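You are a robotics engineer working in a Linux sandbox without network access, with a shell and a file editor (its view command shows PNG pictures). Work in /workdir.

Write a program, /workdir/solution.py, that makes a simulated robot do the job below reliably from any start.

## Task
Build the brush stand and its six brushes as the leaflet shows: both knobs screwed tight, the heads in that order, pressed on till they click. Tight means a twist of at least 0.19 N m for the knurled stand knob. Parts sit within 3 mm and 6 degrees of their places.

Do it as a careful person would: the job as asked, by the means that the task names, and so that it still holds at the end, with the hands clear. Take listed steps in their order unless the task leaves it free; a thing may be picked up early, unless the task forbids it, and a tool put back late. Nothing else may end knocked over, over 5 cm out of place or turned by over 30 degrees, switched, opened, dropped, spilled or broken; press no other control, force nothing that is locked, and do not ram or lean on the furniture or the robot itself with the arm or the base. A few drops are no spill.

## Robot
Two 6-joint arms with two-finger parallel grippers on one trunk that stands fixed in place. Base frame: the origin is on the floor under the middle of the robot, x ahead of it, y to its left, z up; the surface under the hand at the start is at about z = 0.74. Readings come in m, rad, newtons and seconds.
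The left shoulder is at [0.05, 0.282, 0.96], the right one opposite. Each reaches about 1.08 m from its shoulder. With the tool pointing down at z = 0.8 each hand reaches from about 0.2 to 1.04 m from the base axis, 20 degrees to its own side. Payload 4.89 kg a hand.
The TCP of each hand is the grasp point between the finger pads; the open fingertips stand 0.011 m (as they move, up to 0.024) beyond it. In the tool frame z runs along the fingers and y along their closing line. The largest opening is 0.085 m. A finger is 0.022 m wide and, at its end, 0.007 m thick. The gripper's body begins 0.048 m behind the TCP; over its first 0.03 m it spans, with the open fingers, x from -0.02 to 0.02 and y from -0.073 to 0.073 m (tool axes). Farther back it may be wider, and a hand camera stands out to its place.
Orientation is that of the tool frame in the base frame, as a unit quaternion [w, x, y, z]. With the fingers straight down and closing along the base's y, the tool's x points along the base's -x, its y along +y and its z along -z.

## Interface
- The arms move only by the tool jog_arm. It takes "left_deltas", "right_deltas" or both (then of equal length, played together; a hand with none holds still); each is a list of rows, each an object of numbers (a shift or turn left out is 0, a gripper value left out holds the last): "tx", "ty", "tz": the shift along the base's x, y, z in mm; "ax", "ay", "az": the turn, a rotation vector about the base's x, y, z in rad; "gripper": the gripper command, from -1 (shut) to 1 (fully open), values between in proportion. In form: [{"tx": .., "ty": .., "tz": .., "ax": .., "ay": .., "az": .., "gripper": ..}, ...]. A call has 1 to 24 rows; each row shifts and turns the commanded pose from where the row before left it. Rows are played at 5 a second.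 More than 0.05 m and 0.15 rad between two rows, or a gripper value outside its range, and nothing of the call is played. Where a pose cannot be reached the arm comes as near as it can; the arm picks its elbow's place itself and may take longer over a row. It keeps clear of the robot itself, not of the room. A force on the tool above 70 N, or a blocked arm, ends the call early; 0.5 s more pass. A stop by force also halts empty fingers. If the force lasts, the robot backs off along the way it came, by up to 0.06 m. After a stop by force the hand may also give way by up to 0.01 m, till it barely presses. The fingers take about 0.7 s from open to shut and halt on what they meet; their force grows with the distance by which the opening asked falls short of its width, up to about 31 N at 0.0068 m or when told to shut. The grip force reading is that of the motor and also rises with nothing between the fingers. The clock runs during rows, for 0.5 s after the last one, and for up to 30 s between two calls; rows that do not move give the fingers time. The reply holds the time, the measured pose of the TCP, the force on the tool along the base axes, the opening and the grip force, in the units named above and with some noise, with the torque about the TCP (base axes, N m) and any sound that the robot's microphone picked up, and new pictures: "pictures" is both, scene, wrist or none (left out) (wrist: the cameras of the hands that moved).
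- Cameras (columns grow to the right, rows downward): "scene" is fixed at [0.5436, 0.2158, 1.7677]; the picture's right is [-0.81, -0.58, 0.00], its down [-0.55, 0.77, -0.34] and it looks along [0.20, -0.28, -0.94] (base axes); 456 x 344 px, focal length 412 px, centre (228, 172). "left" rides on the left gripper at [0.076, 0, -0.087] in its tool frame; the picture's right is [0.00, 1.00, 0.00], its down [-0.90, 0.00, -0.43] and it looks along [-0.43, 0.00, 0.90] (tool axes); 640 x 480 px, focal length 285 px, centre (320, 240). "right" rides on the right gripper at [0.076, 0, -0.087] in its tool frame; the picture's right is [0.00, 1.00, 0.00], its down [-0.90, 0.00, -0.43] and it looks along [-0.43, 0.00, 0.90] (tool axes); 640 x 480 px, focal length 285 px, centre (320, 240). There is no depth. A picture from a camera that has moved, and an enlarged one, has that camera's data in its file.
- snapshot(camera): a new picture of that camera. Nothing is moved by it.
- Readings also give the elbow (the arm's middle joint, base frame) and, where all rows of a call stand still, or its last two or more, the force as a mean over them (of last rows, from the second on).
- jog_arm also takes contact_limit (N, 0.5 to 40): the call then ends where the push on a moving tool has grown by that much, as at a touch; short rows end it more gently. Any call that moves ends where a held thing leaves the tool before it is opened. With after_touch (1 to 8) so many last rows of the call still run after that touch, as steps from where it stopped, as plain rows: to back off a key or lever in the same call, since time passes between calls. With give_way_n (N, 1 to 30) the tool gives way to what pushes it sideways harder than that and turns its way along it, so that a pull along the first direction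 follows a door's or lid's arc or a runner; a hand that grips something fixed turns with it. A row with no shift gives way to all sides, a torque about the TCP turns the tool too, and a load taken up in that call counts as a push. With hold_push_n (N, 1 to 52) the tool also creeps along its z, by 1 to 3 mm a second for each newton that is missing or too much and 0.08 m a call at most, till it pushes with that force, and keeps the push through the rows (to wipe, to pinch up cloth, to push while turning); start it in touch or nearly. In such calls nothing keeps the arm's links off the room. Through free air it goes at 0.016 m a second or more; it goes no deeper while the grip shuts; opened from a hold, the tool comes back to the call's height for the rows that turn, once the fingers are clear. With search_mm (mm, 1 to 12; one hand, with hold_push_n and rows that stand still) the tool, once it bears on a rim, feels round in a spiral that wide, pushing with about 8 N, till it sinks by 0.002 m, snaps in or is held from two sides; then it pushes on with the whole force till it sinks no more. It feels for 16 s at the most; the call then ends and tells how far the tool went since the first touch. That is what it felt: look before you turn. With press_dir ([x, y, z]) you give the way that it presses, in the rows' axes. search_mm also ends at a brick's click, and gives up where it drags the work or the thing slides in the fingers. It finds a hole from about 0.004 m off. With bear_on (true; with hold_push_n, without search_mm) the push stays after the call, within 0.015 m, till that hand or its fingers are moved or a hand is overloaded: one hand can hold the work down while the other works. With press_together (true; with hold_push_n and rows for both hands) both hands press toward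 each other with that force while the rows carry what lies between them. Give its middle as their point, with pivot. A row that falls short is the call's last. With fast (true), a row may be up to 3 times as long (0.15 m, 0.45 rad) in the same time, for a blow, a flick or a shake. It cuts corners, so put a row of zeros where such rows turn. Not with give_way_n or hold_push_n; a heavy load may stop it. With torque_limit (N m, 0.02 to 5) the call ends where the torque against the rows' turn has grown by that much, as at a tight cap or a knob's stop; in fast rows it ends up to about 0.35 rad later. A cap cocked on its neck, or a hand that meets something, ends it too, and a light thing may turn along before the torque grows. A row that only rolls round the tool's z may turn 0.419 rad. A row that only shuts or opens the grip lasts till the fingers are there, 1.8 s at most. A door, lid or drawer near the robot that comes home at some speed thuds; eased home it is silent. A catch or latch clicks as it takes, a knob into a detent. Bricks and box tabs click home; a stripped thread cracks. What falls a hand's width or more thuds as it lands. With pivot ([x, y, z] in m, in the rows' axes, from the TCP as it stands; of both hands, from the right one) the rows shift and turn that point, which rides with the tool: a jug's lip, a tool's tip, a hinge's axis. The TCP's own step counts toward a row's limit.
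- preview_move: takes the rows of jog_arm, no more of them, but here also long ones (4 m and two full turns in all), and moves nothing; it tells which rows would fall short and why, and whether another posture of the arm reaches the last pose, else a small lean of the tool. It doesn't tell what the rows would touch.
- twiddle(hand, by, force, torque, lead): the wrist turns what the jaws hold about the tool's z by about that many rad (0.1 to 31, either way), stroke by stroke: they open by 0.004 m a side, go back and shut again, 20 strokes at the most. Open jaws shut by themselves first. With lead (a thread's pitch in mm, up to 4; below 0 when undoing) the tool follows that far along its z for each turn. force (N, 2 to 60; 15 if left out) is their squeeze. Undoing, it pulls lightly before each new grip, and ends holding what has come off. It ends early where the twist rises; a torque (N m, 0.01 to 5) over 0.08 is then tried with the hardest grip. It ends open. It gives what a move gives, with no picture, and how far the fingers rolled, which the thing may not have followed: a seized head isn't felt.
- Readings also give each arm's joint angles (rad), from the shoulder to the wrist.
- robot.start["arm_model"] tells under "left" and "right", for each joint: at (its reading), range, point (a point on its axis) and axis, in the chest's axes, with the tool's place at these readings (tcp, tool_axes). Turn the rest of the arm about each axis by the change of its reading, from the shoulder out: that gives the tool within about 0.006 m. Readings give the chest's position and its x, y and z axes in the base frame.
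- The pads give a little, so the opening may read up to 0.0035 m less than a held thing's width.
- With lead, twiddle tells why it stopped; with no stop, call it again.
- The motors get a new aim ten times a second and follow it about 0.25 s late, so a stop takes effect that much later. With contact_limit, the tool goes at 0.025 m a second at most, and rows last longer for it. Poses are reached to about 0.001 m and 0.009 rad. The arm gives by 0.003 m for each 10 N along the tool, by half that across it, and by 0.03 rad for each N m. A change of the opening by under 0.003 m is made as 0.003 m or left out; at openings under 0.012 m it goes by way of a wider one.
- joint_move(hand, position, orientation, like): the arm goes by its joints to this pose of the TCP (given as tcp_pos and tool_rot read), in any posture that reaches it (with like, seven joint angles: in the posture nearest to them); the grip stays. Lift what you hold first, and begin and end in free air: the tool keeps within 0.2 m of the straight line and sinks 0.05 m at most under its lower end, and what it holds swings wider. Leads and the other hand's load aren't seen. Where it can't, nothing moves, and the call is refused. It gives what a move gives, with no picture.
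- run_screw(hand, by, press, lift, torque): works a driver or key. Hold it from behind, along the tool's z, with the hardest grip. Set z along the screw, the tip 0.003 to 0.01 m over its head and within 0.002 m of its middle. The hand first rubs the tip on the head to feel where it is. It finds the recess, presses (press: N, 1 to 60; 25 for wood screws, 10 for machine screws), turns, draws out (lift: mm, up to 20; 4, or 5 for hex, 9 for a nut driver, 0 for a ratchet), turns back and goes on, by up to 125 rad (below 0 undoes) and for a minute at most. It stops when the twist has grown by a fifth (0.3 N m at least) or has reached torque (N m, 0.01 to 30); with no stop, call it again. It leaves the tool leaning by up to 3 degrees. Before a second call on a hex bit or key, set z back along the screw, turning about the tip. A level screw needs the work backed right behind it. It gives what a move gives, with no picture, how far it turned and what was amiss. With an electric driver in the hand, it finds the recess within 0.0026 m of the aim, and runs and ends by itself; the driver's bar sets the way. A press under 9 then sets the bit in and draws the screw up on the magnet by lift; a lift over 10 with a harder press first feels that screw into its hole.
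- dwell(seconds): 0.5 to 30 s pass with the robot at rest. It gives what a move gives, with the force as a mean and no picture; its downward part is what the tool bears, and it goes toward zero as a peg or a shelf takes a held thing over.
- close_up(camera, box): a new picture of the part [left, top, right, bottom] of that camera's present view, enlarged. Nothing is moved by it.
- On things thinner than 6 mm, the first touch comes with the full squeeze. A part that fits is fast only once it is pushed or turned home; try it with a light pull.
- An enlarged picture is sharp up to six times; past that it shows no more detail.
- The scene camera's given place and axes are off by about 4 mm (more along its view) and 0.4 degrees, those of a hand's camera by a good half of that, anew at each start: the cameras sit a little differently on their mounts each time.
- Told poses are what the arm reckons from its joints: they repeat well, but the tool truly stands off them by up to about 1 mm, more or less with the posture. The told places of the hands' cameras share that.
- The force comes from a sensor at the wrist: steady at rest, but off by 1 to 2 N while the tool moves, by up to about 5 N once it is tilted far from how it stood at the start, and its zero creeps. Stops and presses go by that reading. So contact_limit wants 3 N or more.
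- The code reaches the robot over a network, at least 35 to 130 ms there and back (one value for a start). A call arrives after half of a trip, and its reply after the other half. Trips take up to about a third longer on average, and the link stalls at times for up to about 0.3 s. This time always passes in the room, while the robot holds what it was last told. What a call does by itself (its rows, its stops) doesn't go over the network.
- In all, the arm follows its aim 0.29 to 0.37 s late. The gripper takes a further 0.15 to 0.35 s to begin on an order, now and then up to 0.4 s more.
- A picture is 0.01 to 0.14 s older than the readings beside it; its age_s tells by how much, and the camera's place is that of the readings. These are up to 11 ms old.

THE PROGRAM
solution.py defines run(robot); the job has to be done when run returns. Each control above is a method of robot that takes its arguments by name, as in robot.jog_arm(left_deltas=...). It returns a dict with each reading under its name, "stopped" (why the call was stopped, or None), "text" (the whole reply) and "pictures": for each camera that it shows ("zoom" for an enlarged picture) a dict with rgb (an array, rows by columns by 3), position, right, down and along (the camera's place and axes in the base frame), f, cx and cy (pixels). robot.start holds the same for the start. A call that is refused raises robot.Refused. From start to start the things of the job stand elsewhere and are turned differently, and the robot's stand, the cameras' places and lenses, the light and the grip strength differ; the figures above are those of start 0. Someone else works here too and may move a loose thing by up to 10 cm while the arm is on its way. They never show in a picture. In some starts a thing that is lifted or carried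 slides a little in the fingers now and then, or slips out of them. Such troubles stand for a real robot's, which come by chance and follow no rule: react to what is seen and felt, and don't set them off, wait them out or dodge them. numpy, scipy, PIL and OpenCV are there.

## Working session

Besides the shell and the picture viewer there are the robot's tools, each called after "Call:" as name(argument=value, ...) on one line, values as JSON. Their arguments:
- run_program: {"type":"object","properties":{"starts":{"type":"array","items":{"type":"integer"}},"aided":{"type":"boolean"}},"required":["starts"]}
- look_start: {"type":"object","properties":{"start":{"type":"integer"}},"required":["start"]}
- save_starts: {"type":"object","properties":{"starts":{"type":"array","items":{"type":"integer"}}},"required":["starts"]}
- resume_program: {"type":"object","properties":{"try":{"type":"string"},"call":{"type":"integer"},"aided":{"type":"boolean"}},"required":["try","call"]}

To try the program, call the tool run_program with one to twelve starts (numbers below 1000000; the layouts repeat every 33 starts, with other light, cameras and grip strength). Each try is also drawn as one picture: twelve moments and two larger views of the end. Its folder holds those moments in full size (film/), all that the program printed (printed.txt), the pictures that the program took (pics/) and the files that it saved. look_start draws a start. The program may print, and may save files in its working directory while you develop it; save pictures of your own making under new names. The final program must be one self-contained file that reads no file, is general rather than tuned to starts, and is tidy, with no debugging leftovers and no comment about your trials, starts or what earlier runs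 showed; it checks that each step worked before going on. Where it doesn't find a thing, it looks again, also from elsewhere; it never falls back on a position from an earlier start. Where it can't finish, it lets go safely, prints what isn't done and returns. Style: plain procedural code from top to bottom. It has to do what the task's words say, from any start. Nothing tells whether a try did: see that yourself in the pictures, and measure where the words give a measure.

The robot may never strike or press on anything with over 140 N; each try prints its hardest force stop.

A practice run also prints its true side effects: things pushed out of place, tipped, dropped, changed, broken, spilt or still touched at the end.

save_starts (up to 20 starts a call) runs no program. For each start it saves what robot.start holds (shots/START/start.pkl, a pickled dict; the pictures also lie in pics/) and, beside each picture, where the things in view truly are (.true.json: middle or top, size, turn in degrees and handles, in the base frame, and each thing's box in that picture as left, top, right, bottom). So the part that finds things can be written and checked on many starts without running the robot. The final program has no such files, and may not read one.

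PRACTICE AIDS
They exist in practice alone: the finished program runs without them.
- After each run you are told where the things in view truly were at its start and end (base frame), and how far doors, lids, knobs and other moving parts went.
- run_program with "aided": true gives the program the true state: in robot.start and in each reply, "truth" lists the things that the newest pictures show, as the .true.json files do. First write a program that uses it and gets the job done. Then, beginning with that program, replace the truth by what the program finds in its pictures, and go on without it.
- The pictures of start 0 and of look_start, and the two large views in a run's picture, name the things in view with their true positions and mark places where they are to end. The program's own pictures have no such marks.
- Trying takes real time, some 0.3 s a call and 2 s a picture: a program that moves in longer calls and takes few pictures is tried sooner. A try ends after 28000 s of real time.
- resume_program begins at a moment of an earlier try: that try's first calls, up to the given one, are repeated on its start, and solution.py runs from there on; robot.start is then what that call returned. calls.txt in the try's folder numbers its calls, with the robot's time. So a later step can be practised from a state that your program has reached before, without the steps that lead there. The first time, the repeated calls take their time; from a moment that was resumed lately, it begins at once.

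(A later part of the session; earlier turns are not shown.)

```bash
cd /workdir; cat src/1_geo.py src/2_see.py
```

```text
"""Builds the make-up brush stand: posts, rail, knobs, handles, heads.

Lengths are in mm. Places are given in the stand's frame, whose origin is the middle of the marble base's top;
each hand measures that frame with its own camera. A pose is a 4 x 4 matrix. A part's z runs from the end that
goes down to the end that goes up, and its origin is the middle of the lower end.
"""
import functools
import itertools

import cv2
import numpy as np
from scipy.ndimage import binary_fill_holes
from scipy.spatial.transform import Rotation

X, Y, Z = np.eye(3)
SIDE = {"left": 1, "right": -1}

# The kit.
HEADS = ["powder head", "blusher head", "buffing head", "highlighter head", "blending head", "concealer head"]
POST_HOLES = [155.0, -155.0]
HANDLE_HOLES = [110.0, 66.0, 22.0, -22.0, -66.0, -110.0]
HOLE_FLOOR, RAIL_SEAT, RAIL_TOP, STUD_TOP, HEAD_SEAT, SPIGOT_TOP = -10.0, 45.0, 53.0, 63.0, 85.0, 95.0
TIGHT_ENOUGH, TIGHT, TIGHTEST, THREAD_PITCH = 0.21, 0.27, 0.34, 1.25

# For each kind: the height of its lower end where it meets what takes it, and the height below which it is in.
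FITS = {"post": (0, -6), "rail": (STUD_TOP, RAIL_SEAT + 3.5), "knob": (STUD_TOP, STUD_TOP - 1.5),
        "handle": (RAIL_TOP, -5)}
FITS |= {kind: (SPIGOT_TOP, SPIGOT_TOP - 3.5) for kind in HEADS}

# Ways to hold a part for fitting it: the tool's tilts from the part's axis, best first, and the heights on that axis
# at which the fingers cross it. Heads that flare are held by the straight end of the ferrule.
GRIPS = {"post": ((45, 55, 35, 65), (37, 42)), "rail": ((40, 25, 10), (4,)), "knob": ((0,), (18,)),
         "handle": ((45, 55, 65, 35), (87,))}
GRIPS |= {kind: ((66, 61, 70, 55), (2, -1) if kind in HEADS[:4] else (7, 3, 11, -1)) for kind in HEADS}

# The work place: heights, and boxes as (middle x, middle y, half x, half y, corner radius, top).
TABLE, MAT = -38.0, -20.0
MAT_BOX = (-30, 0, 171, 370, 0, MAT)
BASE_BOX = (0, 0, 37.5, 175, 0, 0)
RAIL_BOX = (0, 0, 18, 170, 0, RAIL_TOP)
FIXTURES = [MAT_BOX, BASE_BOX, (70, -280, 18, 51, 0, -7), (9, 250, 77, 14, 0, 12), (9, 310, 77, 14, 0, 12),
            (105, 88, 30, 6, 0, -10), (105, -88, 30, 6, 0, -10)]
FIXTURES += [(-123, y, 0, 0, 4.5, -9) for y in np.linspace(-172.5, 172.5, 6)]
RAIL_REST = (105, 0, -10)
RACKED = [("rail", RAIL_REST)] + [("post", (70, y, MAT)) for y in (-252, -308)]
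RACKED += [("handle", (x, y, MAT)) for x in (-50, 10, 70) for y in (250, 310)]
WORK_AREA = (-10, 0, 260, 540, 0, TABLE)
LEAFLET_FOOT, LEAFLET_HALF_WIDTH = 180, 270

# Colours beside the marble's white: hue, its tolerance, least and most saturation, least and most brightness.
COLOURS = {
    "gold": (42, 13, 0.48, 1.1, 0.15, 9), "brown": (20, 10, 0.3, 0.7, 0.06, 0.6), "pink": (340, 13, 0.3, 0.65, 0.2, 9),
    "purple": (268, 22, 0.3, 1.1, 0.08, 9), "teal": (175, 22, 0.3, 1.1, 0.08, 9), "black": (0, 999, -1, 0.28, -1, 0.36),
    "white": (0, 999, -1, 0.18, 0.36, 9), "rose": (0, 19, 0.12, 0.36, 0.25, 9), "copper": (11, 13, 0.26, 0.66, 0.2, 9),
    "steel": (0, 999, -1, 0.16, 0.2, 9), "walnut": (21, 13, 0.12, 0.8, 0.1, 0.78), "marble": (0, 999, -1, 0.4, 0.42, 9),
}
LYING_SPREAD = [6, 6, 10, 0.14, 0.14, 0.15]
BRISTLES = ("brown", "pink", "black", "white", "purple", "teal")

# The robot: the camera on the tool, and the arm's base, links and wrist.
CAMERA_PLACE = np.array([76.0, 0.0, -87.0])
CAMERA_AXES = np.array([[0, -0.9025, -0.4307], [1, 0, 0], [0, -0.4307, 0.9025]])
ARM_BASE, UPPER_ARM, FOREARM, ARM_OFFSET, WRIST, TOOL = (60, 420, 960), 425, 392, 134, 100, 242
MOST_ROLL, PARKED, STRIDE, LOADED_STRIDE = 2.95, (560, 470, 1010), 45, 26
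UNDER_JOINT = np.array([(x, y, 0.6 * max(np.hypot(x, y) - 45, 0) - 95)
                        for x, y in itertools.product(range(-80, 81, 16), repeat=2) if np.hypot(x, y) <= 80])

# Views for the left hand, mirrored for the right, as (x, y, heading, tilt).
CALIBRATION_VIEWS = [(0, 70, 0, -15), (0, 100, 70, 10), (0, 110, 20, 35), (0, 0, 0, 30), (0, -110, -15, 35),
                     (0, -40, -60, 25), (0, 40, -90, 0), (0, 60, -140, 0)]
SURVEY_VIEWS = [(40, 90, -80, 10), (-130, 110, 0, -10), (-110, 330, 0, 0), (120, 280, 0, 5), (30, 400, 80, 0)]


def unit(vector):
    return vector / np.linalg.norm(vector, axis=-1, keepdims=True)


def pose_of(place=(0, 0, 0), axes=np.eye(3)):
    pose = np.eye(4)
    pose[:3, :3], pose[:3, 3] = axes, place
    return pose


def turn(axis, degrees):
    return Rotation.from_rotvec(np.radians(degrees) * np.asarray(axis, float)).as_matrix()


def motion(six):
    return pose_of(six[:3], Rotation.from_rotvec(six[3:6]).as_matrix())


def inverse(pose):
    return pose_of(-pose[:3, :3].T @ pose[:3, 3], pose[:3, :3].T)


def moved(pose, points):
    return np.asarray(points, float) @ pose[:3, :3].T + pose[:3, 3]


def shifted(pose, shift):
    return pose_of(pose[:3, 3] + shift, pose[:3, :3])


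def heading_of(direction):
    return np.degrees(np.arctan2(direction[1], direction[0]))


def leaning(heading, lean):
    """Axes whose z leans from straight up toward the heading and whose y stays level."""
    return turn(Z, heading) @ turn(Y, lean)


def pointing(heading, tilt):
    """Tool axes whose z tilts from straight down toward the heading, with the camera behind."""
    return leaning(heading, 180 - tilt)


def round_body(*profile):
    angles = np.linspace(0, 2 * np.pi, 48, endpoint=False)
    return np.array([(r * np.cos(a), r * np.sin(a), z) for z, r in profile for a in angles])


def box_body(half_x, half_y, *heights):
    return np.array(list(itertools.product((-half_x, half_x), (-half_y, half_y), heights)), float)


def shape_of(colours, pieces, holes, height, width):
    """A shape: the colours it is known by, its convex pieces with their colours, its holes with the side they face,
    the height of its first colour's middle, and the width at which it is held."""
    corners = np.vstack([points for _, points in pieces or holes])
    return {"colours": colours, "pieces": pieces, "holes": holes, "middle": height, "width": width, "corners": corners,
            "size": np.ptp(corners, axis=0).max()}


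def head_shape(colour, flare, *bristles):
    pieces = [("gold", round_body((0, 7.9), (13, 7.9))), ("gold", round_body((13, 7.9), (28, flare))),
              (colour, round_body((28, flare), *bristles))]
    return shape_of(["gold", colour], pieces, [(-1, round_body((0, 4.45)))], 14, 15.8)


def row_of_holes(for_handles, for_posts):
    return [(1, for_handles + y * Y) for y in HANDLE_HOLES] + [(1, for_posts + y * Y) for y in POST_HOLES]


SHAPES = {
    "powder head": head_shape("brown", 11.2, (46, 17), (53, 17.6), (58, 16.4), (63, 13), (67, 7.5), (69, 2)),
    "blusher head": head_shape("pink", 9.8, (42, 14), (50, 14.5), (56, 11.8), (60, 8), (63, 2)),
    "buffing head": head_shape("black", 10.8, (48, 15.2), (50, 12)),
    "highlighter head": head_shape("white", 8.4, (36, 10.6), (43, 11.2), (50, 10.4), (58, 7), (66, 1.5)),
    "blending head": head_shape("purple", 6, (35, 7.6), (41, 8.2), (46, 7), (51, 3.5), (53, 1)),
    "concealer head": head_shape("teal", 5.5, (34, 6.4), (39, 6.1), (42, 4.5), (45, 1)),
    "knob": shape_of(["gold"], [("gold", round_body((0, 11.9), (1, 12.75), (17, 12.75), (18, 11.9)))], [], 9, 25.5),
    "handle": shape_of(["rose"], [("rose", round_body((0, 3.5), (1.3, 4.8), (36, 7), (95.3, 7), (96, 6.4))),
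                                  ("steel", round_body((96, 4.4), (104, 4.4), (105, 3.5)))], [], 55, 13.5),
    "post": shape_of(["copper"], [("copper", np.vstack([box_body(8, 7.6, 0, 54.8), box_body(7.6, 8, 0, 54.8)])),
                                  ("steel", round_body((55, 3.9), (72, 3.9), (73, 2.9)))], [], 28, 16),
    "stud": shape_of(["steel"], [("steel", round_body((0, 3.9), (9, 3.9), (10, 2.9)))], [], 5, 7.8),
    "rail": shape_of(["walnut"], [("walnut", box_body(18, 170, 0, 8))],
                     row_of_holes(round_body((8, 7.5)), round_body((8, 4.5))), 4, 36),
    "base": shape_of(["marble"], [], row_of_holes(round_body((0, 5.85)), box_body(8.5, 8.5, 0)), 0, 75),
}


def middle(kind, pose):
    return moved(pose, SHAPES[kind]["middle"] * Z)


def resting(kind, spot, axes):
    """The pose of a part that has its middle at the spot."""
    return pose_of(spot - SHAPES[kind]["middle"] * axes[:, 2], axes)


def fingertip(opening):
    """How far the fingertips stand beyond the TCP."""
    return np.sqrt(57.5 ** 2 - (opening / 2 - 5.5) ** 2) - 33


def gripper_boxes(opening):
    """The hand as boxes (low corner, high corner) in tool axes."""
    tip, pad = fingertip(opening), opening / 2
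    finger = np.array([[(-11, pad, tip - 6), (11, pad + 6.5, tip)],
                       [(-11, pad, tip - 38), (11, pad + 13, tip - 6)],
                       [(-14, pad + 6, tip - 60), (14, pad + 33, tip - 38)],
                       [(-20, pad / 2, -97), (20, 66 + pad / 4, tip - 60)]])
    body = [[(-20, -40, -97), (20, 40, -48)], [(-38, -38, -160), (38, 38, -97)], [(-55, -25, -122), (-30, 25, -80)],
            [(63, -25, -117), (95, 25, -82)], [(-42, -42, -285), (42, 42, -160)]]
    return np.vstack([finger, np.sort(finger * (1, -1, 1), axis=1), body])


# ---------------------------------------------------------------- Seeing

def colour_map(picture, colour):
    """How well each pixel has the colour, from 0 to 1."""
    if colour not in picture["maps"]:
        hue, saturation, value = cv2.split(picture["hsv"])
        usual, tolerance, pale, rich, dark, bright = COLOURS[colour]
        if colour == "gold":
            # Its reflections are as pale as the wooden racks, but yellower.
            pale = pale - 0.045 * np.clip(hue - 36, 0, 4)
        margins = [(tolerance - abs((hue - usual + 180) % 360 - 180)) / 6, (saturation - pale) / 0.08,
                   (rich - saturation) / 0.08, (value - dark) / 0.08, (bright - value) / 0.12]
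        match = np.clip(0.5 + np.min(margins, axis=0), 0, 1)
        if colour == "gold":
            # Glare that gold surrounds is gold, too.
            match = np.maximum(match, binary_fill_holes(cv2.dilate(match, np.ones((5, 5))) > 0.3) & (value > 0.95))
        elif colour == "white":
            # White bristles differ from the table by their dark streaks.
            streaks = cv2.morphologyEx(value, cv2.MORPH_BLACKHAT, np.ones((7, 7))) > 0.04 * value + 0.008
            streaked = np.clip(5 * cv2.GaussianBlur(streaks.astype(np.float32), (0, 0), 3) - 0.5, 0, 1)
            match = cv2.morphologyEx(match * streaked, cv2.MORPH_CLOSE, np.ones((15, 15)))
        picture["maps"][colour] = match
    return picture["maps"][colour]


def sample(image, pixels):
    grid = (pixels - 0.5).astype(np.float32).reshape(-1, pixels.shape[-2], 2)
    values = cv2.remap(image, grid, None, cv2.INTER_LINEAR, borderMode=cv2.BORDER_REPLICATE)
    return values.reshape(pixels.shape[:-1] + image.shape[2:])


def project(picture, points):
    """Pixels of points given in the camera's axes."""
    return picture["centre"] + picture["f"] * points[..., :2] / np.maximum(points[..., 2:], 1)


def in_view(picture, points):
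    """Which of the points, in the camera's axes, are in the picture and not behind a hand."""
    pixels = project(picture, points)
    seen = (points[:, 2] > 20) & np.all((pixels > 3) & (pixels < np.array(picture["rgb"].shape[1::-1]) - 3), axis=1)
    for camera_on_tool, boxes in picture["screens"]:
        rays = points[seen] @ camera_on_tool[:3, :3].T + 1e-9
        ends = np.sort((boxes[:, :, None] - camera_on_tool[:3, 3]) / rays, axis=1)
        enter, leave = ends[:, 0].max(axis=2), ends[:, 1].min(axis=2)
        seen[seen] = ~np.any((enter < leave) & (enter > 0) & (enter < 0.97), axis=0)
    return seen


def uncovered(picture, kind, pose, points):
    """Which of a part's points are neither in a hole nor behind a fixture that rises above its ground."""
    places, eye, upright = moved(pose, points), picture["camera"][:3, 3], bool(pose[2, 2] > 0.9)
    covers = np.array(FIXTURES + [RAIL_BOX] * (kind == "handle" and upright))
    walls = covers[covers[:, 5] > ground(middle(kind, pose))]
    share = (walls[:, 5] - places[:, 2:]) / (eye[2] - places[:, 2:])
    passing = places[:, None, :2] + share[..., None] * (eye - places)[:, None, :2]
    crossed = np.all(abs(passing - walls[:, :2]) < walls[:, 2:4], axis=2)
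    hidden = np.any(crossed & (places[:, 2:] < walls[:, 5] - 3), axis=1)
    if kind in ("post", "handle") and upright:
        hidden |= np.any((distances(places, covers) <= 0) & (places[:, 2:] < covers[:, 5] + 2), axis=1)
    return ~hidden


def hull_samples(picture, placing, corners):
    """Points round a convex body's outline, their outward directions in the picture, and the outline's sides."""
    pixels = project(picture, moved(placing, corners))
    ring = cv2.convexHull(pixels.astype(np.float32), returnPoints=False)[:, 0]
    ring = np.append(ring, ring[0])
    sides = np.diff(pixels[ring], axis=0) + 1e-9
    outward = unit(sides[:, ::-1] * (1, -1))
    walked = np.append(0, np.cumsum(np.linalg.norm(sides, axis=1)))
    count = int(np.clip(walked[-1] * np.linalg.norm(placing[:3, 3]) / picture["f"] / 1.2, 16, 200))
    stops = (np.arange(count) + 0.5) * walked[-1] / count
    points = np.column_stack([np.interp(stops, walked, corners[ring, k]) for k in range(3)])
    return points, outward[np.searchsorted(walked, stops) - 1], (outward, np.sum(outward * pixels[ring[:-1]], axis=1))


def outline(picture, kind, placing):
    """The edges that a part so placed before the camera shows, as (colour, points, directions away from it)."""
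    shape, eye = SHAPES[kind], inverse(placing)[:3, 3]
    hulls = [hull_samples(picture, placing, corners) for _, corners in shape["pieces"]]
    colours = [colour for colour, _ in shape["pieces"]]
    remote = [max(corners[:, 2].min() - eye[2], eye[2] - corners[:, 2].max()) for _, corners in shape["pieces"]]
    edges = {}
    for i, (points, outward, _) in enumerate(hulls):
        beyond = project(picture, moved(placing, points)) + outward
        keep = np.ones(len(points), bool)
        for j, (_, _, (sides, limits)) in enumerate(hulls):
            covered = np.all(beyond @ sides.T < limits, axis=1)
            if j != i and (remote[j] < remote[i] or colours[j] == colours[i]):
                keep &= ~covered
            elif j != i:
                edges.setdefault(colours[j], []).append((points[covered], -outward[covered]))
        edges.setdefault(colours[i], []).append((points[keep], outward[keep]))
    for side, corners in shape["holes"]:
        if side * unit(eye - corners[0])[2] > 0.12:
            points, outward, _ = hull_samples(picture, placing, corners)
            edges.setdefault(shape["colours"][0], []).append((points, -outward))
    shown = []
    for colour, lots in edges.items():
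        points, outward = map(np.vstack, zip(*lots))
        seen = in_view(picture, moved(placing, points))
        if kind == "handle" and picture["holding"]:
            seen &= points[:, 2] < 60
        elif kind != "base" and not picture["holding"]:
            seen &= uncovered(picture, kind, picture["camera"] @ placing, points)
        if seen.sum() > 5:
            shown.append((colour, points[seen], outward[seen]))
    return shown


def edge_offsets(picture, colour, pixels, outward, reach):
    """Per edge point: how many pixels outward the colour's true edge lies, and how plain it is."""
    offsets = np.arange(-16, 17) * max(reach / 11, 0.5)
    along = outward[:, ::-1] * (1, -1)
    grid = pixels[:, None] + offsets[:, None] * outward[:, None]
    match = sample(colour_map(picture, colour), grid)
    shade = np.mean([sample(picture["rgb"], grid + k * along[:, None]) for k in (-1.5, 0, 1.5)], axis=0)
    sums = np.cumsum(match, axis=1)
    step = (2 * sums[:, 4:-4] - match[:, 4:-4] - sums[:, 8:] - sums[:, :-8] + match[:, :-8]) / 4
    change = np.linalg.norm(shade[:, 5:-3] - shade[:, 3:-5], axis=2)
    strength = change * (0.1 + np.maximum(step, 0)) * np.exp(-0.5 * (offsets[4:-4] / max(reach * 0.7, 2)) ** 2) + 1e-6
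    near = abs(np.arange(25) - strength.argmax(axis=1)[:, None]) <= 2
    weight = near * strength ** 3
    best = strength.max(axis=1)
    return weight @ offsets[4:-4] / weight.sum(axis=1), best / (best + 0.03)


def fit_edges(kind, pictures, placing, spread, reach, x):
    """Finds the numbers x, expected within their spread of zero, for which placing(x, picture) lays the part's edges
    on those in the pictures. Edges are sought within reach mm at first, then ever nearer. One more number, put
    after the others, tells by how much all edges seem swollen."""
    x, prior = np.append(x, 0), 1 / np.square([*spread, 0.1])
    for span in np.geomspace(reach, 0.4, 9):
        normal, right = np.diag(prior), -x * prior
        for picture in pictures:
            now = placing(x, picture)
            nudged = [placing(x + step, picture) for step in 1e-4 * np.eye(len(x))[:-1]]
            for colour, points, outward in outline(picture, kind, now):
                pixels = project(picture, moved(now, points))
                scale = picture["f"] / np.linalg.norm(moved(now, points), axis=1).mean()
                offset, plain = edge_offsets(picture, colour, pixels + x[-1] * scale * outward, outward, span * scale)
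                changes = np.array([project(picture, moved(other_pose, points)) - pixels for other_pose in nudged])
                slopes = np.vstack([np.sum(changes * outward, axis=2) / 1e-4, np.full(len(points), scale)])
                noise = max(0.4 * span * scale, 0.6) + scale * (0.8 if colour in BRISTLES else 0.1)
                weight = plain ** 2 / (noise ** 2 + offset ** 2)
                normal += (slopes * weight) @ slopes.T
                right += (slopes * weight) @ offset
        x = x + np.linalg.solve(normal, right)
    return x


def contrast(picture, kind, pose, shifts=np.zeros((1, 2)), depth=1.5):
    """How plainly the part's colours end at its outline, from 0 to 1, for each shift in the picture."""
    placing = inverse(picture["camera"]) @ pose
    step = depth * scale_at(picture, middle(kind, pose))
    scores = {}
    for colour, points, outward in outline(picture, kind, placing):
        pixels, match = project(picture, moved(placing, points)) + shifts[:, None], colour_map(picture, colour)
        inside, outside = sample(match, pixels - step * outward), sample(match, pixels + step * outward)
        scores[colour] = np.mean(inside * (1 - outside), axis=1)
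    needed = SHAPES[kind]["colours"]
    return np.prod([scores.get(colour, np.zeros(len(shifts))) for colour in needed], axis=0) ** (1 / len(needed))


def best_match(picture, kind, poses, span):
    """Of the poses, each shifted across the view by up to span mm: the best contrast, that pose's number, the shift."""
    steps = np.linspace(-span, span, 13)
    shifts, axes = np.array(list(itertools.product(steps, steps))), picture["camera"][:3, :3]
    best = -1, None, None
    for number, pose in enumerate(poses):
        distance = max((middle(kind, pose) - picture["camera"][:3, 3]) @ axes[:, 2], 20)
        scores = contrast(picture, kind, pose, shifts * picture["f"] / distance, max(span / 5, 1.5))
        if scores.max() > best[0]:
            best = scores.max(), number, axes[:, :2] @ shifts[scores.argmax()]
    return best


def refine(kind, pose, pictures, spread, pivot=None, span=9):
    """The pose fitted to the pictures, and how plainly the part shows there. The spread says how far it may have
    shifted along and turned about the pivot's axes; it is sought within span mm."""
    pivot = pose_of(middle(kind, pose)) if pivot is None else pivot
    axes = pivot[:3, :3]

    def changed(x):
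        return pivot @ motion(x) @ inverse(pivot) @ pose

    freest = 3 + np.argmax(spread[3:])
    turns = [np.eye(6)[freest] * share * spread[freest] for share in (0, -0.7, 0.7, -1.4, 1.4, -2.1, 2.1)]
    normal, right, best = np.diag(1 / np.square(spread[:3])), np.zeros(3), (-1, None)
    for picture in pictures:
        score, number, shift = best_match(picture, kind, map(changed, turns), span)
        ray = unit(middle(kind, pose) + shift - picture["camera"][:3, 3]) @ axes
        across = (np.eye(3) - np.outer(ray, ray)) * (3 * score) ** 4
        normal, right, best = normal + across, right + across @ (shift @ axes), max(best, (score, number))
    x = turns[best[1]] + np.append(np.linalg.solve(normal, right), np.zeros(3))
    x = fit_edges(kind, pictures, lambda x, picture: inverse(picture["camera"]) @ changed(x), spread, span / 3, x)
    return changed(x), np.mean([contrast(picture, kind, changed(x))[0] for picture in pictures])


def hole_on_top(picture, pose):
    """Evidence that a knob's hole is at the end which its pose calls the top: above zero for, below zero against."""
    facing = unit(picture["camera"][:3, 3] - middle("knob", pose)) @ pose[:3, 2]
    rings = [moved(inverse(picture["camera"]) @ pose, round_body((18 * (facing > 0), radius))) for radius in (2.5, 7)]
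    inner, outer = (sample(picture["rgb"], project(picture, ring)) for ring in rings)
    difference = np.percentile(np.linalg.norm(inner - outer, axis=1) / np.linalg.norm(outer + 0.01, axis=1), 60)
    return np.clip(difference - 0.1, -0.1, 0.1) * np.sign(facing) * max(abs(facing) - 0.25, 0)


def steel_end(picture, kind, pose):
    """How plainly the steel end of a post or a handle stands out from what is behind it."""
    placing, step = inverse(picture["camera"]) @ pose, scale_at(picture, middle(kind, pose))
    for colour, points, outward in outline(picture, kind, placing):
        if colour == "steel":
            pixels = project(picture, moved(placing, points))
            across = np.array([sample(picture["rgb"], pixels + depth * step * outward) for depth in (-2, -1, 0, 1, 2)])
            return np.percentile(np.linalg.norm(np.ptp(across, axis=0), axis=1), 35)
    return 0


def end_for_end(kind, pose):
    return pose @ pose_of(SHAPES[kind]["pieces"][0][1][:, 2].max() * Z, turn(Y, 180))


def by_steel_end(kind, pose, score, pictures):
    """A lying post's or handle's pose with the steel end where it shows, and its score in the light of that."""
    if kind not in ("post", "handle") or pose[2, 2] > 0.9:
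        return pose, score
    fits = [(pose, score), refine(kind, end_for_end(kind, pose), pictures, LYING_SPREAD, span=6)]
    shows = [np.mean([steel_end(picture, kind, pose) for picture in pictures]) for pose, _ in fits]
    pose, score = fits[np.argmax(shows)]
    return pose, score * min(max(shows) / 0.18, 1.3)


def scale_at(picture, spot):
    """Pixels to the mm at a spot."""
    return picture["f"] / np.linalg.norm(spot - picture["camera"][:3, 3])


def above_ground(picture, ray, height):
    """The place on a ray from the camera that is so high above the ground."""
    eye, level = picture["camera"][:3, 3], MAT
    for _ in range(2):
        place = eye + ray * (level + height - eye[2]) / min(ray[2], -0.01)
        level = ground(place)
    return place


def patches(picture, colour):
    """The places of a colour's patches in the work area: the thickest spots of gold, or the middles of others."""
    blur = scale_at(picture, picture["camera"][:3, 3] * (1, 1, 0))
    mask = (cv2.GaussianBlur(colour_map(picture, colour), (0, 0), blur) > 0.5).astype(np.uint8)
    thickness, places = cv2.distanceTransform(mask, cv2.DIST_L2, 5), []
    _, labels, _, middles = cv2.connectedComponentsWithStats(mask)
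    while 1.5 < thickness.max() < 999:
        _, radius, _, pixel = cv2.minMaxLoc(thickness)
        label = labels[pixel[::-1]]
        where = pixel if colour == "gold" else middles[label]
        place = above_ground(picture, picture["camera"][:3, :3] @ [*(where - picture["centre"]) / picture["f"], 1], 9)
        scale = scale_at(picture, place)
        cv2.circle(thickness, pixel, int(max(radius + 6 * scale, 15 * scale, 4)), 0, -1)
        if colour != "gold":
            thickness[labels == label] = 0
        if radius > 2.6 * scale and over(WORK_AREA, place):
            places.append(place)
    return places


def attitudes(kind):
    """The ways a part may rest: the height of its middle, and its axes for each heading. Once a search has failed,
    it may also be propped up on something."""
    if kind == "rail":
        return [(8, [turn(Z, heading) for heading in range(0, 180, 3)])]
    shape, headings = SHAPES[kind], range(0, 180 if kind == "knob" else 360, 10)
    height = shape["width"] / 2 + (kind in HEADS)
    ways = [(height, [leaning(heading, 83 if kind in HEADS else 90) for heading in headings]),
            (shape["middle"], [turn(Z, heading) for heading in range(0, 90, 15 if kind == "post" else 90)])]
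    if kind == "buffing head":
        ways.append((shape["size"] - shape["middle"], [turn(Y, 180)]))
    if ROBOT["vain searches"]:
        ways += [(height + rise, [leaning(heading, lean) for heading in headings])
                 for rise, lean in ((3, 65), (6, 40), (14, 112), (20, 135), (RAIL_TOP, 90))]
    return ways


def recognise(picture, kind, place):
    """The part of that kind which best explains the patch at a place, with how plainly and wholly it shows."""
    shape, eye = SHAPES[kind], picture["camera"][:3, 3]
    part, span = {"kind": kind, "score": 0}, max(9, shape["size"] / 8)
    if colour_map(picture, shape["colours"][-1]).sum() < 60 * scale_at(picture, place) ** 2:
        return part
    for height, choices in attitudes(kind):
        spot = above_ground(picture, place - eye, height)
        score, number, shift = best_match(picture, kind, [resting(kind, spot, axes) for axes in choices], span)
        if score > 0.25:
            pose = resting(kind, above_ground(picture, spot + shift - eye, height), choices[number])
            pose, score = refine(kind, pose, [picture], [5, 5, 0.4, 0.03, 0.03, 0.06], span=span)
            pose, score = by_steel_end(kind, pose, score, [picture])
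            score *= in_view(picture, moved(inverse(picture["camera"]) @ pose, shape["corners"])).mean()
            if score > part["score"]:
                part.update(pose=pose, score=score)
    return part
```

```bash
cd /workdir; cat src/3_move.py src/4_find.py
```

```text
# ---------------------------------------------------------------- Moving

ROBOT = {"clicked": False, "upset": False, "vain searches": 0}
STAND = {hand: np.eye(4) for hand in SIDE}
MOUNT = {hand: np.eye(4) for hand in SIDE}
WHITE = {hand: np.full(3, 180, np.float32) for hand in SIDE}
EYES = {hand: hand for hand in SIDE}
PARTS = []
HELD = {}


class Setback(Exception):
    """A step went wrong in a way that a new attempt may get round."""


def call(control, **arguments):
    """Calls one of the robot's controls, keeps its readings and listens for a head's click."""
    try:
        reply = getattr(ROBOT["controls"], control)(**arguments)
    except ROBOT["controls"].Refused as refusal:
        raise Setback(f"{control} was refused: {refusal}")
    if "left_tcp_pos" in reply:
        ROBOT["reply"] = reply
        ROBOT["clicked"] |= "snap" in reply["text"]
    return reply


def tool(hand):
    w, x, y, z = ROBOT["reply"][hand + "_tool_rot"]
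    told = pose_of(1000 * np.array(ROBOT["reply"][hand + "_tcp_pos"]), Rotation.from_quat([x, y, z, w]).as_matrix())
    return inverse(STAND[hand]) @ told


def opening(hand):
    return 1000 * ROBOT["reply"][hand + "_opening"]


def downward_push(hand):
    return ROBOT["reply"][hand + "_wrist_force"][2]


def other(hand):
    return "left" if hand == "right" else "right"


def home(hand):
    return inverse(STAND[hand]) @ pose_of(np.multiply(PARKED, (1, SIDE[hand], 1)), np.diag([-1, 1, -1]))


def posture(hand, pose):
    """For a tool pose: the reach to spare, the wrist's roll, and the places of the three wrist joints."""
    base = moved(inverse(STAND[hand]), np.multiply(ARM_BASE, (1, SIDE[hand], 1)))
    along = pose[:3, 2]
    wrist = pose[:3, 3] - TOOL * along
    out = wrist - base
    bearing = np.arctan2(out[1], out[0]) + SIDE[hand] * np.arcsin(min(ARM_OFFSET / np.hypot(*out[:2]), 1))
    across = np.array([-np.sin(bearing), np.cos(bearing), 0])
    back = unit(np.cross(across, along))
    forearm_end = wrist + WRIST * back + SIDE[hand] * ARM_OFFSET * across
    roll = np.arctan2(np.cross(back, pose[:3, 0]) @ along, back @ pose[:3, 0])
    spare = UPPER_ARM + FOREARM - np.linalg.norm(forearm_end - base)
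    return spare, roll, np.array([wrist, wrist + WRIST * back, forearm_end])


def reach(hand, pose):
    """The reach to spare at a pose; below zero where the arm cannot take it, or the other, parked, is in its way."""
    spare, roll, joints = posture(hand, pose)
    gaps = np.vstack([joints, pose[:3, 3]]) - home(other(hand))[:3, 3]
    gaps[:, 2] = np.minimum(gaps[:, 2], 0)
    return min(spare, 100 * (MOST_ROLL - abs(roll)), 380 - spare, np.linalg.norm(gaps, axis=1).min() - 200)


def drawn_in(hand, pose):
    """The pose, drawn toward the arm's base if it is out of reach."""
    inward = unit((moved(inverse(STAND[hand]), np.multiply(ARM_BASE, (1, SIDE[hand], 1))) - pose[:3, 3]) * (1, 1, 0))
    while posture(hand, pose)[0] < 4:
        pose = shifted(pose, 2 * inward)
    return pose


def course(hand, start, goal):
    """Poses, a row apart, along a straight way on which the wrist's roll stays within its range."""
    rolls = posture(hand, start)[1], posture(hand, goal)[1]
    distance = np.linalg.norm(goal[:3, 3] - start[:3, 3])
    swing = np.arccos(np.clip(start[:3, 2] @ goal[:3, 2], -1, 1))
    stride = LOADED_STRIDE if hand in HELD else STRIDE
    count = int(max(distance / stride, (np.hypot(swing, rolls[1] - rolls[0]) + distance / 900) / 0.13)) + 1
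    poses = []
    for share in np.arange(1, count) / count:
        along = unit(start[:3, 2] * (1 - share) + goal[:3, 2] * share)
        side = unit(np.cross(along, start[:3, 0]))
        axes = np.column_stack([np.cross(side, along), side, along])
        pose = pose_of(start[:3, 3] * (1 - share) + goal[:3, 3] * share, axes)
        roll = rolls[0] * (1 - share) + rolls[1] * share - posture(hand, pose)[1]
        poses.append(drawn_in(hand, pose @ motion([0, 0, 0, 0, 0, roll])))
    return poses + [goal]


def row(hand, shift=(0, 0, 0), rotation=(0, 0, 0)):
    numbers = [*STAND[hand][:3, :3] @ shift, *STAND[hand][:3, :3] @ rotation]
    return dict(zip(("tx", "ty", "tz", "ax", "ay", "az"), map(float, numbers)))


def jaws(width):
    return {"gripper": float(np.clip(width / 42.5 - 1, -1, 1))}


def play(hand, rows, **options):
    for first in range(0, len(rows), 24):
        reply = call("jog_arm", **{hand + "_deltas": rows[first:first + 24]}, **options)
        if reply["stopped"]:
            break
    return reply


def rows_through(hand, poses):
    """The rows, none of them too long, that lead from where the tool is through the poses."""
    rows = []
    for start, goal in zip([tool(hand)] + poses, poses):
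        shift = goal[:3, 3] - start[:3, 3]
        rotation = Rotation.from_matrix(goal[:3, :3] @ start[:3, :3].T).as_rotvec()
        count = int(max(np.linalg.norm(shift) / 49, np.linalg.norm(rotation) / 0.148)) + 1
        rows += [row(hand, shift / count, rotation / count) for _ in range(count)]
    return rows


def missing(hand, pose):
    return np.linalg.norm(pose[:3, 3] - tool(hand)[:3, 3])


def follow(hand, poses, width=None):
    """Moves through the poses in free air, opening to a width on the way, and comes to rest. An arm that has given
    way to a force starts from elsewhere than it reads, so what is missing at the end is gently made up."""
    rows = rows_through(hand, poses)
    if width is not None:
        rows[len(rows) // 2] |= jaws(width)
    stopped = play(hand, rows + [row(hand)] * 2)["stopped"]
    if stopped:
        raise Setback(f"the {hand} hand was stopped: {stopped}")
    if missing(hand, poses[-1]) > 2.5:
        call("dwell", seconds=0.7)
    if missing(hand, poses[-1]) > 2.5:
        play(hand, rows_through(hand, poses[-1:]), contact_limit=8)
    if missing(hand, poses[-1]) > 9:
        raise Setback(f"the {hand} hand did not get where it was sent")


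def slide(hand, shift):
    play(hand, [row(hand, shift)])


def feel(hand, shift, force=5, step=4):
    """Moves until the push on the tool has grown by that force, and tells whether it did."""
    count = int(np.linalg.norm(shift) / step) + 1
    return bool(play(hand, [row(hand, np.divide(shift, count))] * count, contact_limit=force)["stopped"])


def press(hand, force):
    play(hand, [row(hand)] * 4, hold_push_n=force, press_dir=[0, 0, -1])


def set_jaws(hand, width):
    play(hand, [jaws(width)])


# ---------------------------------------------------------------- Keeping clear

@functools.cache
def beads(kind):
    """A part as a string of balls: their middles and radii."""
    if kind == "rail":
        return np.linspace((0, -160, -10), (0, 160, -10), 28), np.full(28, 18.5)
    corners = SHAPES[kind]["corners"]
    heights, rings = np.unique(corners[:, 2], return_inverse=True)
    radii = np.zeros(len(heights))
    np.maximum.at(radii, rings, np.hypot(corners[:, 0], corners[:, 1]))
    stops = np.linspace(0, heights[-1], int(heights[-1] / 5) + 1)
    return stops[:, None] * Z, np.interp(stops, heights, radii)


def obstacles(parts):
    """The fixtures, the leaning leaflet and the parts, each as boxes that stand on the table."""
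    boxes = FIXTURES + [(0, 0, 2000, 2000, 0, TABLE)]
    foot = max([LEAFLET_FOOT] + [moved(part["pose"], SHAPES[part["kind"]]["corners"])[:, 0].max() for part in PARTS
                                 if part["pose"][0, 3] > 100 and abs(part["pose"][1, 3]) < LEAFLET_HALF_WIDTH + 40])
    slope = [0, 5, 10, 20, 30, 45, 60, 80, 100, 130, 160, 200]
    for near, far in zip(slope, slope[1:]):
        boxes.append((foot + 200 + near, 0, 200, LEAFLET_HALF_WIDTH, 0, TABLE + 1.2 * far))
    for part in parts:
        middles, radii = beads(part["kind"])
        middles = moved(part["pose"], middles)
        tops = middles[:, 2] + radii * (1 if part["kind"] == "rail" else np.hypot(*part["pose"][:2, 2]))
        boxes += [(*middle[:2], 0, 0, radius, top) for middle, radius, top in zip(middles, radii, tops)]
    return np.array(boxes, float)


def distances(points, boxes):
    """Level distances from each point to each box."""
    gaps = np.maximum(abs(points[:, None, :2] - boxes[:, :2]) - boxes[:, 2:4], 0)
    return np.hypot(gaps[..., 0], gaps[..., 1]) - boxes[:, 4]


def headroom(points, boxes, margin):
    """How far the points may sink before one meets a box that is within the margin to its side."""
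    points = points[points[:, 2] <= max(boxes[:, 5].max() + 40, points[:, 2].min())]
    low, high = points.min(axis=0), points.max(axis=0)
    extent = (high - low)[:2] / 2 + boxes[:, 2:4] + boxes[:, 4:5] + margin
    near = boxes[np.all(abs((low + high)[:2] / 2 - boxes[:, :2]) < extent, axis=1)]
    return np.where(distances(points, near) <= margin, points[:, 2:] - near[:, 5], 999).min()


def over(box, points):
    return np.all(distances(np.atleast_2d(points), np.array([box])) <= 0)


def ground(point):
    return next((box[5] for box in (BASE_BOX, MAT_BOX) if over(box, point)), TABLE)


@functools.cache
def hand_points(width):
    """Points on the hand's skin, in tool axes; all but the pads are given 3 mm more."""
    points = []
    for low, high in gripper_boxes(width):
        spacing, more = (5.5, 0) if high[2] > 0 else (13, 3)
        counts = np.ceil((high - low) / spacing).astype(int)
        cells = np.array([cell for cell in np.ndindex(*counts + 1) if 0 in cell or any(counts == cell)])
        points.append(low - more + cells / counts * (high - low + 2 * more))
    return np.vstack(points)


def body_points(hand, pose, width, load=np.zeros((0, 3))):
    """Points on the hand, on its load and under the wrist's joints, at a tool pose."""
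    under = posture(hand, pose)[2][:, None] + UNDER_JOINT
    return np.vstack([moved(pose, hand_points(round(width))), moved(pose, load), *under])


def travel(hand, goal, width=None, load=np.zeros((0, 3)), lowest=-999):
    """Goes up, across and down to the goal, no higher than the things on the way ask for."""
    start, boxes = tool(hand), obstacles(PARTS)
    widest = max(opening(hand), width or 0)
    level = max(lowest, min(start[2, 3], goal[2, 3]))
    for _ in range(6):
        ends = [drawn_in(hand, shifted(pose, max(level - pose[2, 3], 0) * Z)) for pose in (start, goal)]
        across = course(hand, *ends)
        between = [shifted(pose, (following - pose)[:3, 3] * share)
                   for pose, following in zip(ends[:1] + across, across) for share in (0.33, 0.67)]
        room = min(headroom(body_points(hand, pose, widest, load), boxes, 12) for pose in across[:-1] + between)
        if room > 10:
            break
        level += 14 - room
    legs = [course(hand, start, ends[0]), across, course(hand, ends[1], goal)]
    raised = [ends[0][2, 3] > start[2, 3] + 1, True, ends[1][2, 3] > goal[2, 3] + 1]
    poses = [pose for leg, needed in zip(legs, raised) if needed for pose in leg + 2 * leg[-1:]]
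    follow(hand, poses[:-3] + [goal], width)


def park(hand):
    if missing(hand, home(hand)) > 20:
        travel(hand, home(hand), 85, lowest=min(home(hand)[2, 3], tool(hand)[2, 3] + 60))


def make_room(hand):
    park(other(hand))


# ---------------------------------------------------------------- Finding the stand and the parts

def develop(picture):
    """Balances a picture's colours and places its camera by what is known of that hand now."""
    hand = picture["hand"]
    rgb = picture["raw"] / WHITE[hand]
    picture.update(rgb=rgb, hsv=cv2.cvtColor(cv2.GaussianBlur(rgb, (0, 0), 0.8), cv2.COLOR_RGB2HSV), maps={},
                   camera=inverse(STAND[hand]) @ picture["told"] @ MOUNT[hand],
                   screens=[(pose_of(CAMERA_PLACE, CAMERA_AXES) @ MOUNT[hand], gripper_boxes(picture["opening"])[:9])])
    return picture


def photograph(hand, spot=None, span=None):
    """A picture by the hand's camera: all of its view, or enlarged to a span of mm round a spot."""
    if spot is None:
        shot = call("snapshot", camera=hand)["pictures"][hand]
    else:
        point = moved(inverse(tool(hand) @ pose_of(CAMERA_PLACE, CAMERA_AXES) @ MOUNT[hand]), spot)
        size = np.array([640, 480]) * np.clip(span * 285 / max(point[2], 50) / 480, 1 / 6, 1)
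        corner = np.clip(project({"f": 285, "centre": (320, 240)}, point) - size / 2, 0, (640, 480) - size)
        shot = call("close_up", camera=hand, box=[*map(float, corner), *map(float, corner + size)])["pictures"]["zoom"]
    axes = Rotation.from_matrix(np.column_stack([shot["right"], shot["down"], shot["along"]])).as_matrix()
    return develop({"hand": hand, "opening": opening(hand), "holding": hand in HELD,
                    "f": shot["f"], "centre": np.array([shot["cx"], shot["cy"]]),
                    "told": pose_of(1000 * np.array(shot["position"]), axes), "raw": np.float32(shot["rgb"])})


def viewing(spot, heading, tilt, distance):
    """The tool pose from which the camera sees the spot at that distance, clear of the fingers."""
    axes = pointing(heading, tilt)
    sight = axes @ CAMERA_AXES @ unit(np.array([0, -0.1, 1]))
    return pose_of(np.subtract(spot, distance * sight + axes @ CAMERA_PLACE), axes)


def look_from(hand, spot, heading, tilt, distance):
    pose = drawn_in(hand, viewing(spot, heading, tilt, distance))
    room = headroom(body_points(hand, pose, 85), obstacles(PARTS), 15)
    travel(hand, drawn_in(hand, shifted(pose, max(20 - room, 0) * Z)), 85)


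def base_in(picture):
    """Where the row of dark holes in the marble lies in a picture, and how well it shows."""
    xs, ys = np.arange(600, 1000.0), np.arange(-450, 450.0)
    cells = np.stack([*np.meshgrid(xs, ys, indexing="ij"), np.full((len(xs), len(ys)), 740 - TABLE)], axis=-1)
    points = moved(inverse(picture["told"]), cells)
    seen = in_view(picture, points.reshape(-1, 3)).reshape(cells.shape[:2])
    grey = sample(picture["rgb"].mean(axis=2), project(picture, points)) * seen
    spot = cv2.blur(grey, (5, 5))
    around = np.sort([np.roll(spot, step, axis) for step in (-14, 14) for axis in (0, 1)], axis=0)[0]
    dark = np.clip((around - spot) / np.percentile(grey, 90), 0, 0.3)
    best = 0, None
    for yaw in range(-12, 13):
        holes = np.rint([turn(Z, yaw) @ (y * Y) for y in HANDLE_HOLES + POST_HOLES]).astype(int)
        score = np.mean([np.roll(dark, -hole[:2], (0, 1)) for hole in holes], axis=0) / 0.3
        if score.max() > best[0]:
            best = score.max(), pose_of(cells[np.unravel_index(score.argmax(), score.shape)], turn(Z, yaw))
    return best


def find_base():
    """Looks for the base from above, notes where the racked parts belong beside it, and tells which hand saw it."""
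    for (x, y), hand in itertools.product(((700, 80), (760, 200), (660, -20)), sorted(set(EYES.values()))):
        make_room(hand)
        follow(hand, course(hand, tool(hand), pose_of((x, SIDE[hand] * y, 1040), pointing(0, 0))))
        score, pose = base_in(photograph(hand))
        if score > 0.6:
            STAND.update(left=pose, right=pose)
            PARTS[:] = [{"kind": kind, "pose": pose_of(place), "score": 1, "built": False} for kind, place in RACKED]
            return hand
    raise Setback("the marble base was not found")


def calibrate(hand):
    """Measures, from the base's holes seen from several sides, where the stand is and how the camera sits."""
    side, pictures = SIDE[hand], []
    make_room(hand)
    for x, y, heading, tilt in CALIBRATION_VIEWS:
        look_from(hand, (x, side * y, 0), side * heading, tilt, 200)
        pictures.append(photograph(hand, (x, side * y, 0), 200))
    marble = np.array([(x, y, 0) for x in (-28, -16, 16, 28) for y in range(-140, 140, 5)])
    shades = []
    for picture in pictures:
        points = moved(inverse(picture["camera"]), marble)
        shades.append(sample(picture["raw"], project(picture, points))[in_view(picture, points)])
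    WHITE[hand] = np.percentile(np.vstack(shades), 70, axis=0).astype(np.float32)
    pictures = [develop(picture) for picture in pictures]

    def stand(x):
        return STAND[hand] @ motion([*x[6:9], 0, 0, x[9]])

    x = fit_edges("base", pictures, lambda x, picture: inverse(picture["told"] @ motion(x)) @ stand(x),
                  [2.5, 2.5, 4, 0.005, 0.005, 0.005, 5, 5, 3, 0.02], 9, np.zeros(10))
    STAND[hand], MOUNT[hand] = stand(x), motion(x)
    return np.median([contrast(develop(picture), "base", np.eye(4))[0] for picture in pictures]) > 0.3


def loose(*kinds):
    return [part for part in PARTS if not part["built"] and (part["kind"] in kinds or not kinds)]


def built(kind):
    return [part for part in PARTS if part["built"] and part["kind"] == kind]


def others(*parts):
    return [known for known in PARTS if not any(known is part for part in parts)]


def forget(*parts):
    PARTS[:] = others(*parts)


def place_of(part):
    return middle(part["kind"], part["pose"])


def apart(part, another):
    return np.linalg.norm(place_of(part) - place_of(another))


def centre(part):
    return moved(part["pose"], SHAPES[part["kind"]]["corners"][:, 2].max() / 2 * Z)


def picture_of(hand, part):
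    return photograph(hand, centre(part), SHAPES[part["kind"]]["size"] + 50)


def plain(part):
    """Whether a part shows well enough to be believed. On the stand there is little to mistake it for."""
    needed = {"knob": 0.7, "handle": 0.65, "rail": 0.35}.get(part["kind"], 0.5)
    on_stand = "pose" in part and np.all(abs(centre(part) - (0, 0, 80)) < (6, 165, 70))
    return part["score"] > (min(needed, 0.42) if on_stand else needed)


def accounted_for(picture, place):
    """Whether the line of sight to a place passes through a part that is well known."""
    eye = picture["camera"][:3, 3]
    for part in PARTS:
        middles, radii = beads(part["kind"])
        misses = np.linalg.norm(np.cross(moved(part["pose"], middles) - eye, unit(place - eye)), axis=1)
        if part["score"] > 0.8 and part["kind"] != "rail" and np.any(misses < radii + 2):
            return True
    return False


def scan(hand, kinds):
    """Notes the parts of these kinds, all of one first colour, that the camera sees from where it is."""
    shape, wide = SHAPES[kinds[0]], photograph(hand)
    for place in patches(wide, shape["colours"][0]):
        if not accounted_for(wide, place):
            picture = photograph(hand, place, max(135, 1.6 * shape["size"]))
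            place = min(patches(picture, shape["colours"][0]) or [place], key=lambda near: np.linalg.norm(near - place))
            part = max((recognise(picture, kind, place) for kind in kinds), key=lambda part: part["score"])
            if plain(part):
                same = [known for known in PARTS if apart(part, known) < 14 or known["kind"] == part["kind"]
                        and (apart(part, known) < 22 or part["kind"] in HEADS + ["rail"])]
                if all(part["score"] > known["score"] and not known["built"] for known in same):
                    forget(*same)
                    PARTS.append(part | {"built": False})


def survey(hand, kinds, enough, swing=0):
    """Looks over the hand's side of the work area, until enough is found."""
    side, looking = SIDE[hand], EYES[hand]
    for x, y, heading, tilt in SURVEY_VIEWS:
        if not enough():
            heading, tilt = (heading, tilt) if looking == hand else (45, 25)
            make_room(looking)
            look_from(looking, (x, side * y, MAT), side * heading + swing, tilt, 350)
            scan(looking, kinds)


def nearer_hand(spot):
    return "left" if moved(STAND["left"], spot)[1] > 0 else "right"


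def search(kind, last_seen):
    """Looks for a part round where it was last seen, then all over the work area, twice. After a search in vain, the
    next one looks from other sides."""
    kinds = HEADS + ["knob"] if SHAPES[kind]["colours"][0] == "gold" else [kind]
    hand, known, swing = nearer_hand(last_seen), len(loose(kind)), -35 * ROBOT["vain searches"]

    def found():
        return len(loose(kind)) > known or ROBOT["vain searches"] > 2

    for heading in (0, 70, -70):
        if not found():
            make_room(EYES[hand])
            look_from(EYES[hand], (*last_seen[:2], MAT), heading + swing, 5, 320)
            scan(EYES[hand], kinds)
    for more, looking in itertools.product((0, 50), (hand, other(hand))):
        survey(looking, kinds, found, swing + more)
    ROBOT["vain searches"] = 0 if loose(kind) else ROBOT["vain searches"] + 1
    if not loose(kind):
        raise Setback(f"no {kind} was found")


def viewpoints(hand, part):
    """The two tool poses, well apart, from which the hand's camera best sees a part."""
    spot, all_boxes, in_the_way = centre(part), obstacles(PARTS), obstacles(others(part))
    marks, views = moved(part["pose"], beads(part["kind"])[0][::2]), []
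    stands = [*itertools.product((-10, 10, 30), (190, 250, 320)), (30, 420), (42, 420)]
    for heading, (tilt, distance) in itertools.product(range(-150, 151, 30), stands):
        pose = viewing(spot, heading, tilt, distance)
        if reach(hand, pose) > 5 and headroom(body_points(hand, pose, 85), all_boxes, 12) > 20:
            eye = moved(pose, CAMERA_PLACE)
            hidden = np.mean([headroom(np.linspace(mark, eye, 30)[1:], in_the_way, 2) < 0 for mark in marks])
            ray = unit(spot - eye)
            along = abs(ray @ part["pose"][:3, 2])
            slant = max(0.6 - along, 0) if part["kind"] in ("knob", "rail") else max(along - 0.7, 0)
            views.append((6 * hidden + 6 * slant + distance / 120 + abs(heading) / 150, ray, pose))
    pairs = [(a[0] + b[0] + 12 * max(a[1] @ b[1] - 0.75, 0), a[2], b[2]) for a, b in itertools.combinations(views, 2)]
    if not pairs:
        raise Setback(f"the {hand} hand cannot get a look at the {part['kind']}")
    return sorted(min(pairs, key=lambda pair: pair[0])[1:], key=lambda pose: np.linalg.norm(pose[:3] - tool(hand)[:3]))


def levelled(kind, pose):
    """A round part's pose with its y level. One that all but stands on the ground is taken to stand straight, and a
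    ferrule that seems a little sunk into the ground to lie on it."""
    along = pose[:3, 2]
    if kind in ("post", "rail"):
        return pose
    spot, heading, lean = middle(kind, pose), heading_of(along), np.degrees(np.arccos(np.clip(along[2], -1, 1)))
    sunk = ground(spot) - moved(pose, SHAPES[kind]["pieces"][0][1])[:, 2].min()
    if kind == "knob" and abs(along[2]) > 0.99:
        heading, lean = 0, 180 * (along[2] < 0)
        if abs(spot[2] - 9 - ground(spot)) < 2:
            spot[2] = ground(spot) + 9
    elif kind != "handle" and 0 < sunk < 2.5:
        spot[2] += sunk
    return resting(kind, spot, leaning(heading, lean))


def inspect(hand, part):
    """Measures a part for a hand, and its loose neighbours, from two sides; tells whether it is there."""
    kind, looking, pictures = part["kind"], EYES[hand], []
    make_room(looking)
    for pose in viewpoints(looking, part):
        travel(looking, pose, 85)
        pictures.append(picture_of(looking, part))
    for near in loose("knob", *HEADS):
        if near is not part and apart(near, part) < 60:
            pose, score = refine(near["kind"], near["pose"], pictures, LYING_SPREAD, span=14)
            if score > 0.75:
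                near["pose"] = levelled(near["kind"], pose)
    if part["built"] or kind == "rail" or kind in ("post", "handle") and part["pose"][2, 2] > 0.9:
        fits = [refine(kind, part["pose"], pictures, [2, 2, 2, 0.02, 0.02, 0.03])]
    else:
        guesses = [part] + [recognise(picture, kind, place_of(part)) for picture in pictures]
        fits = [refine(kind, guess["pose"], pictures, LYING_SPREAD, span=14) for guess in guesses if "pose" in guess]
    pose, part["score"] = by_steel_end(kind, *max(fits, key=lambda fit: fit[1]), pictures)
    if kind == "knob" and not part["built"] and sum(hole_on_top(picture, pose) for picture in pictures) > 0:
        pose = end_for_end(kind, pose)
    # No two parts are in one place: a built one there was mistaken for this one, a loose one is this one noted twice.
    twins = [known for known in others(part) if apart(known, part | {"pose": pose}) < 12]
    if not part["built"] and any(known["built"] for known in twins):
        part["score"] = 0
    if plain(part):
        part.update(pose=levelled(kind, pose), measured=hand)
        forget(*[known for known in twins if not known["built"]])
    return plain(part)
```

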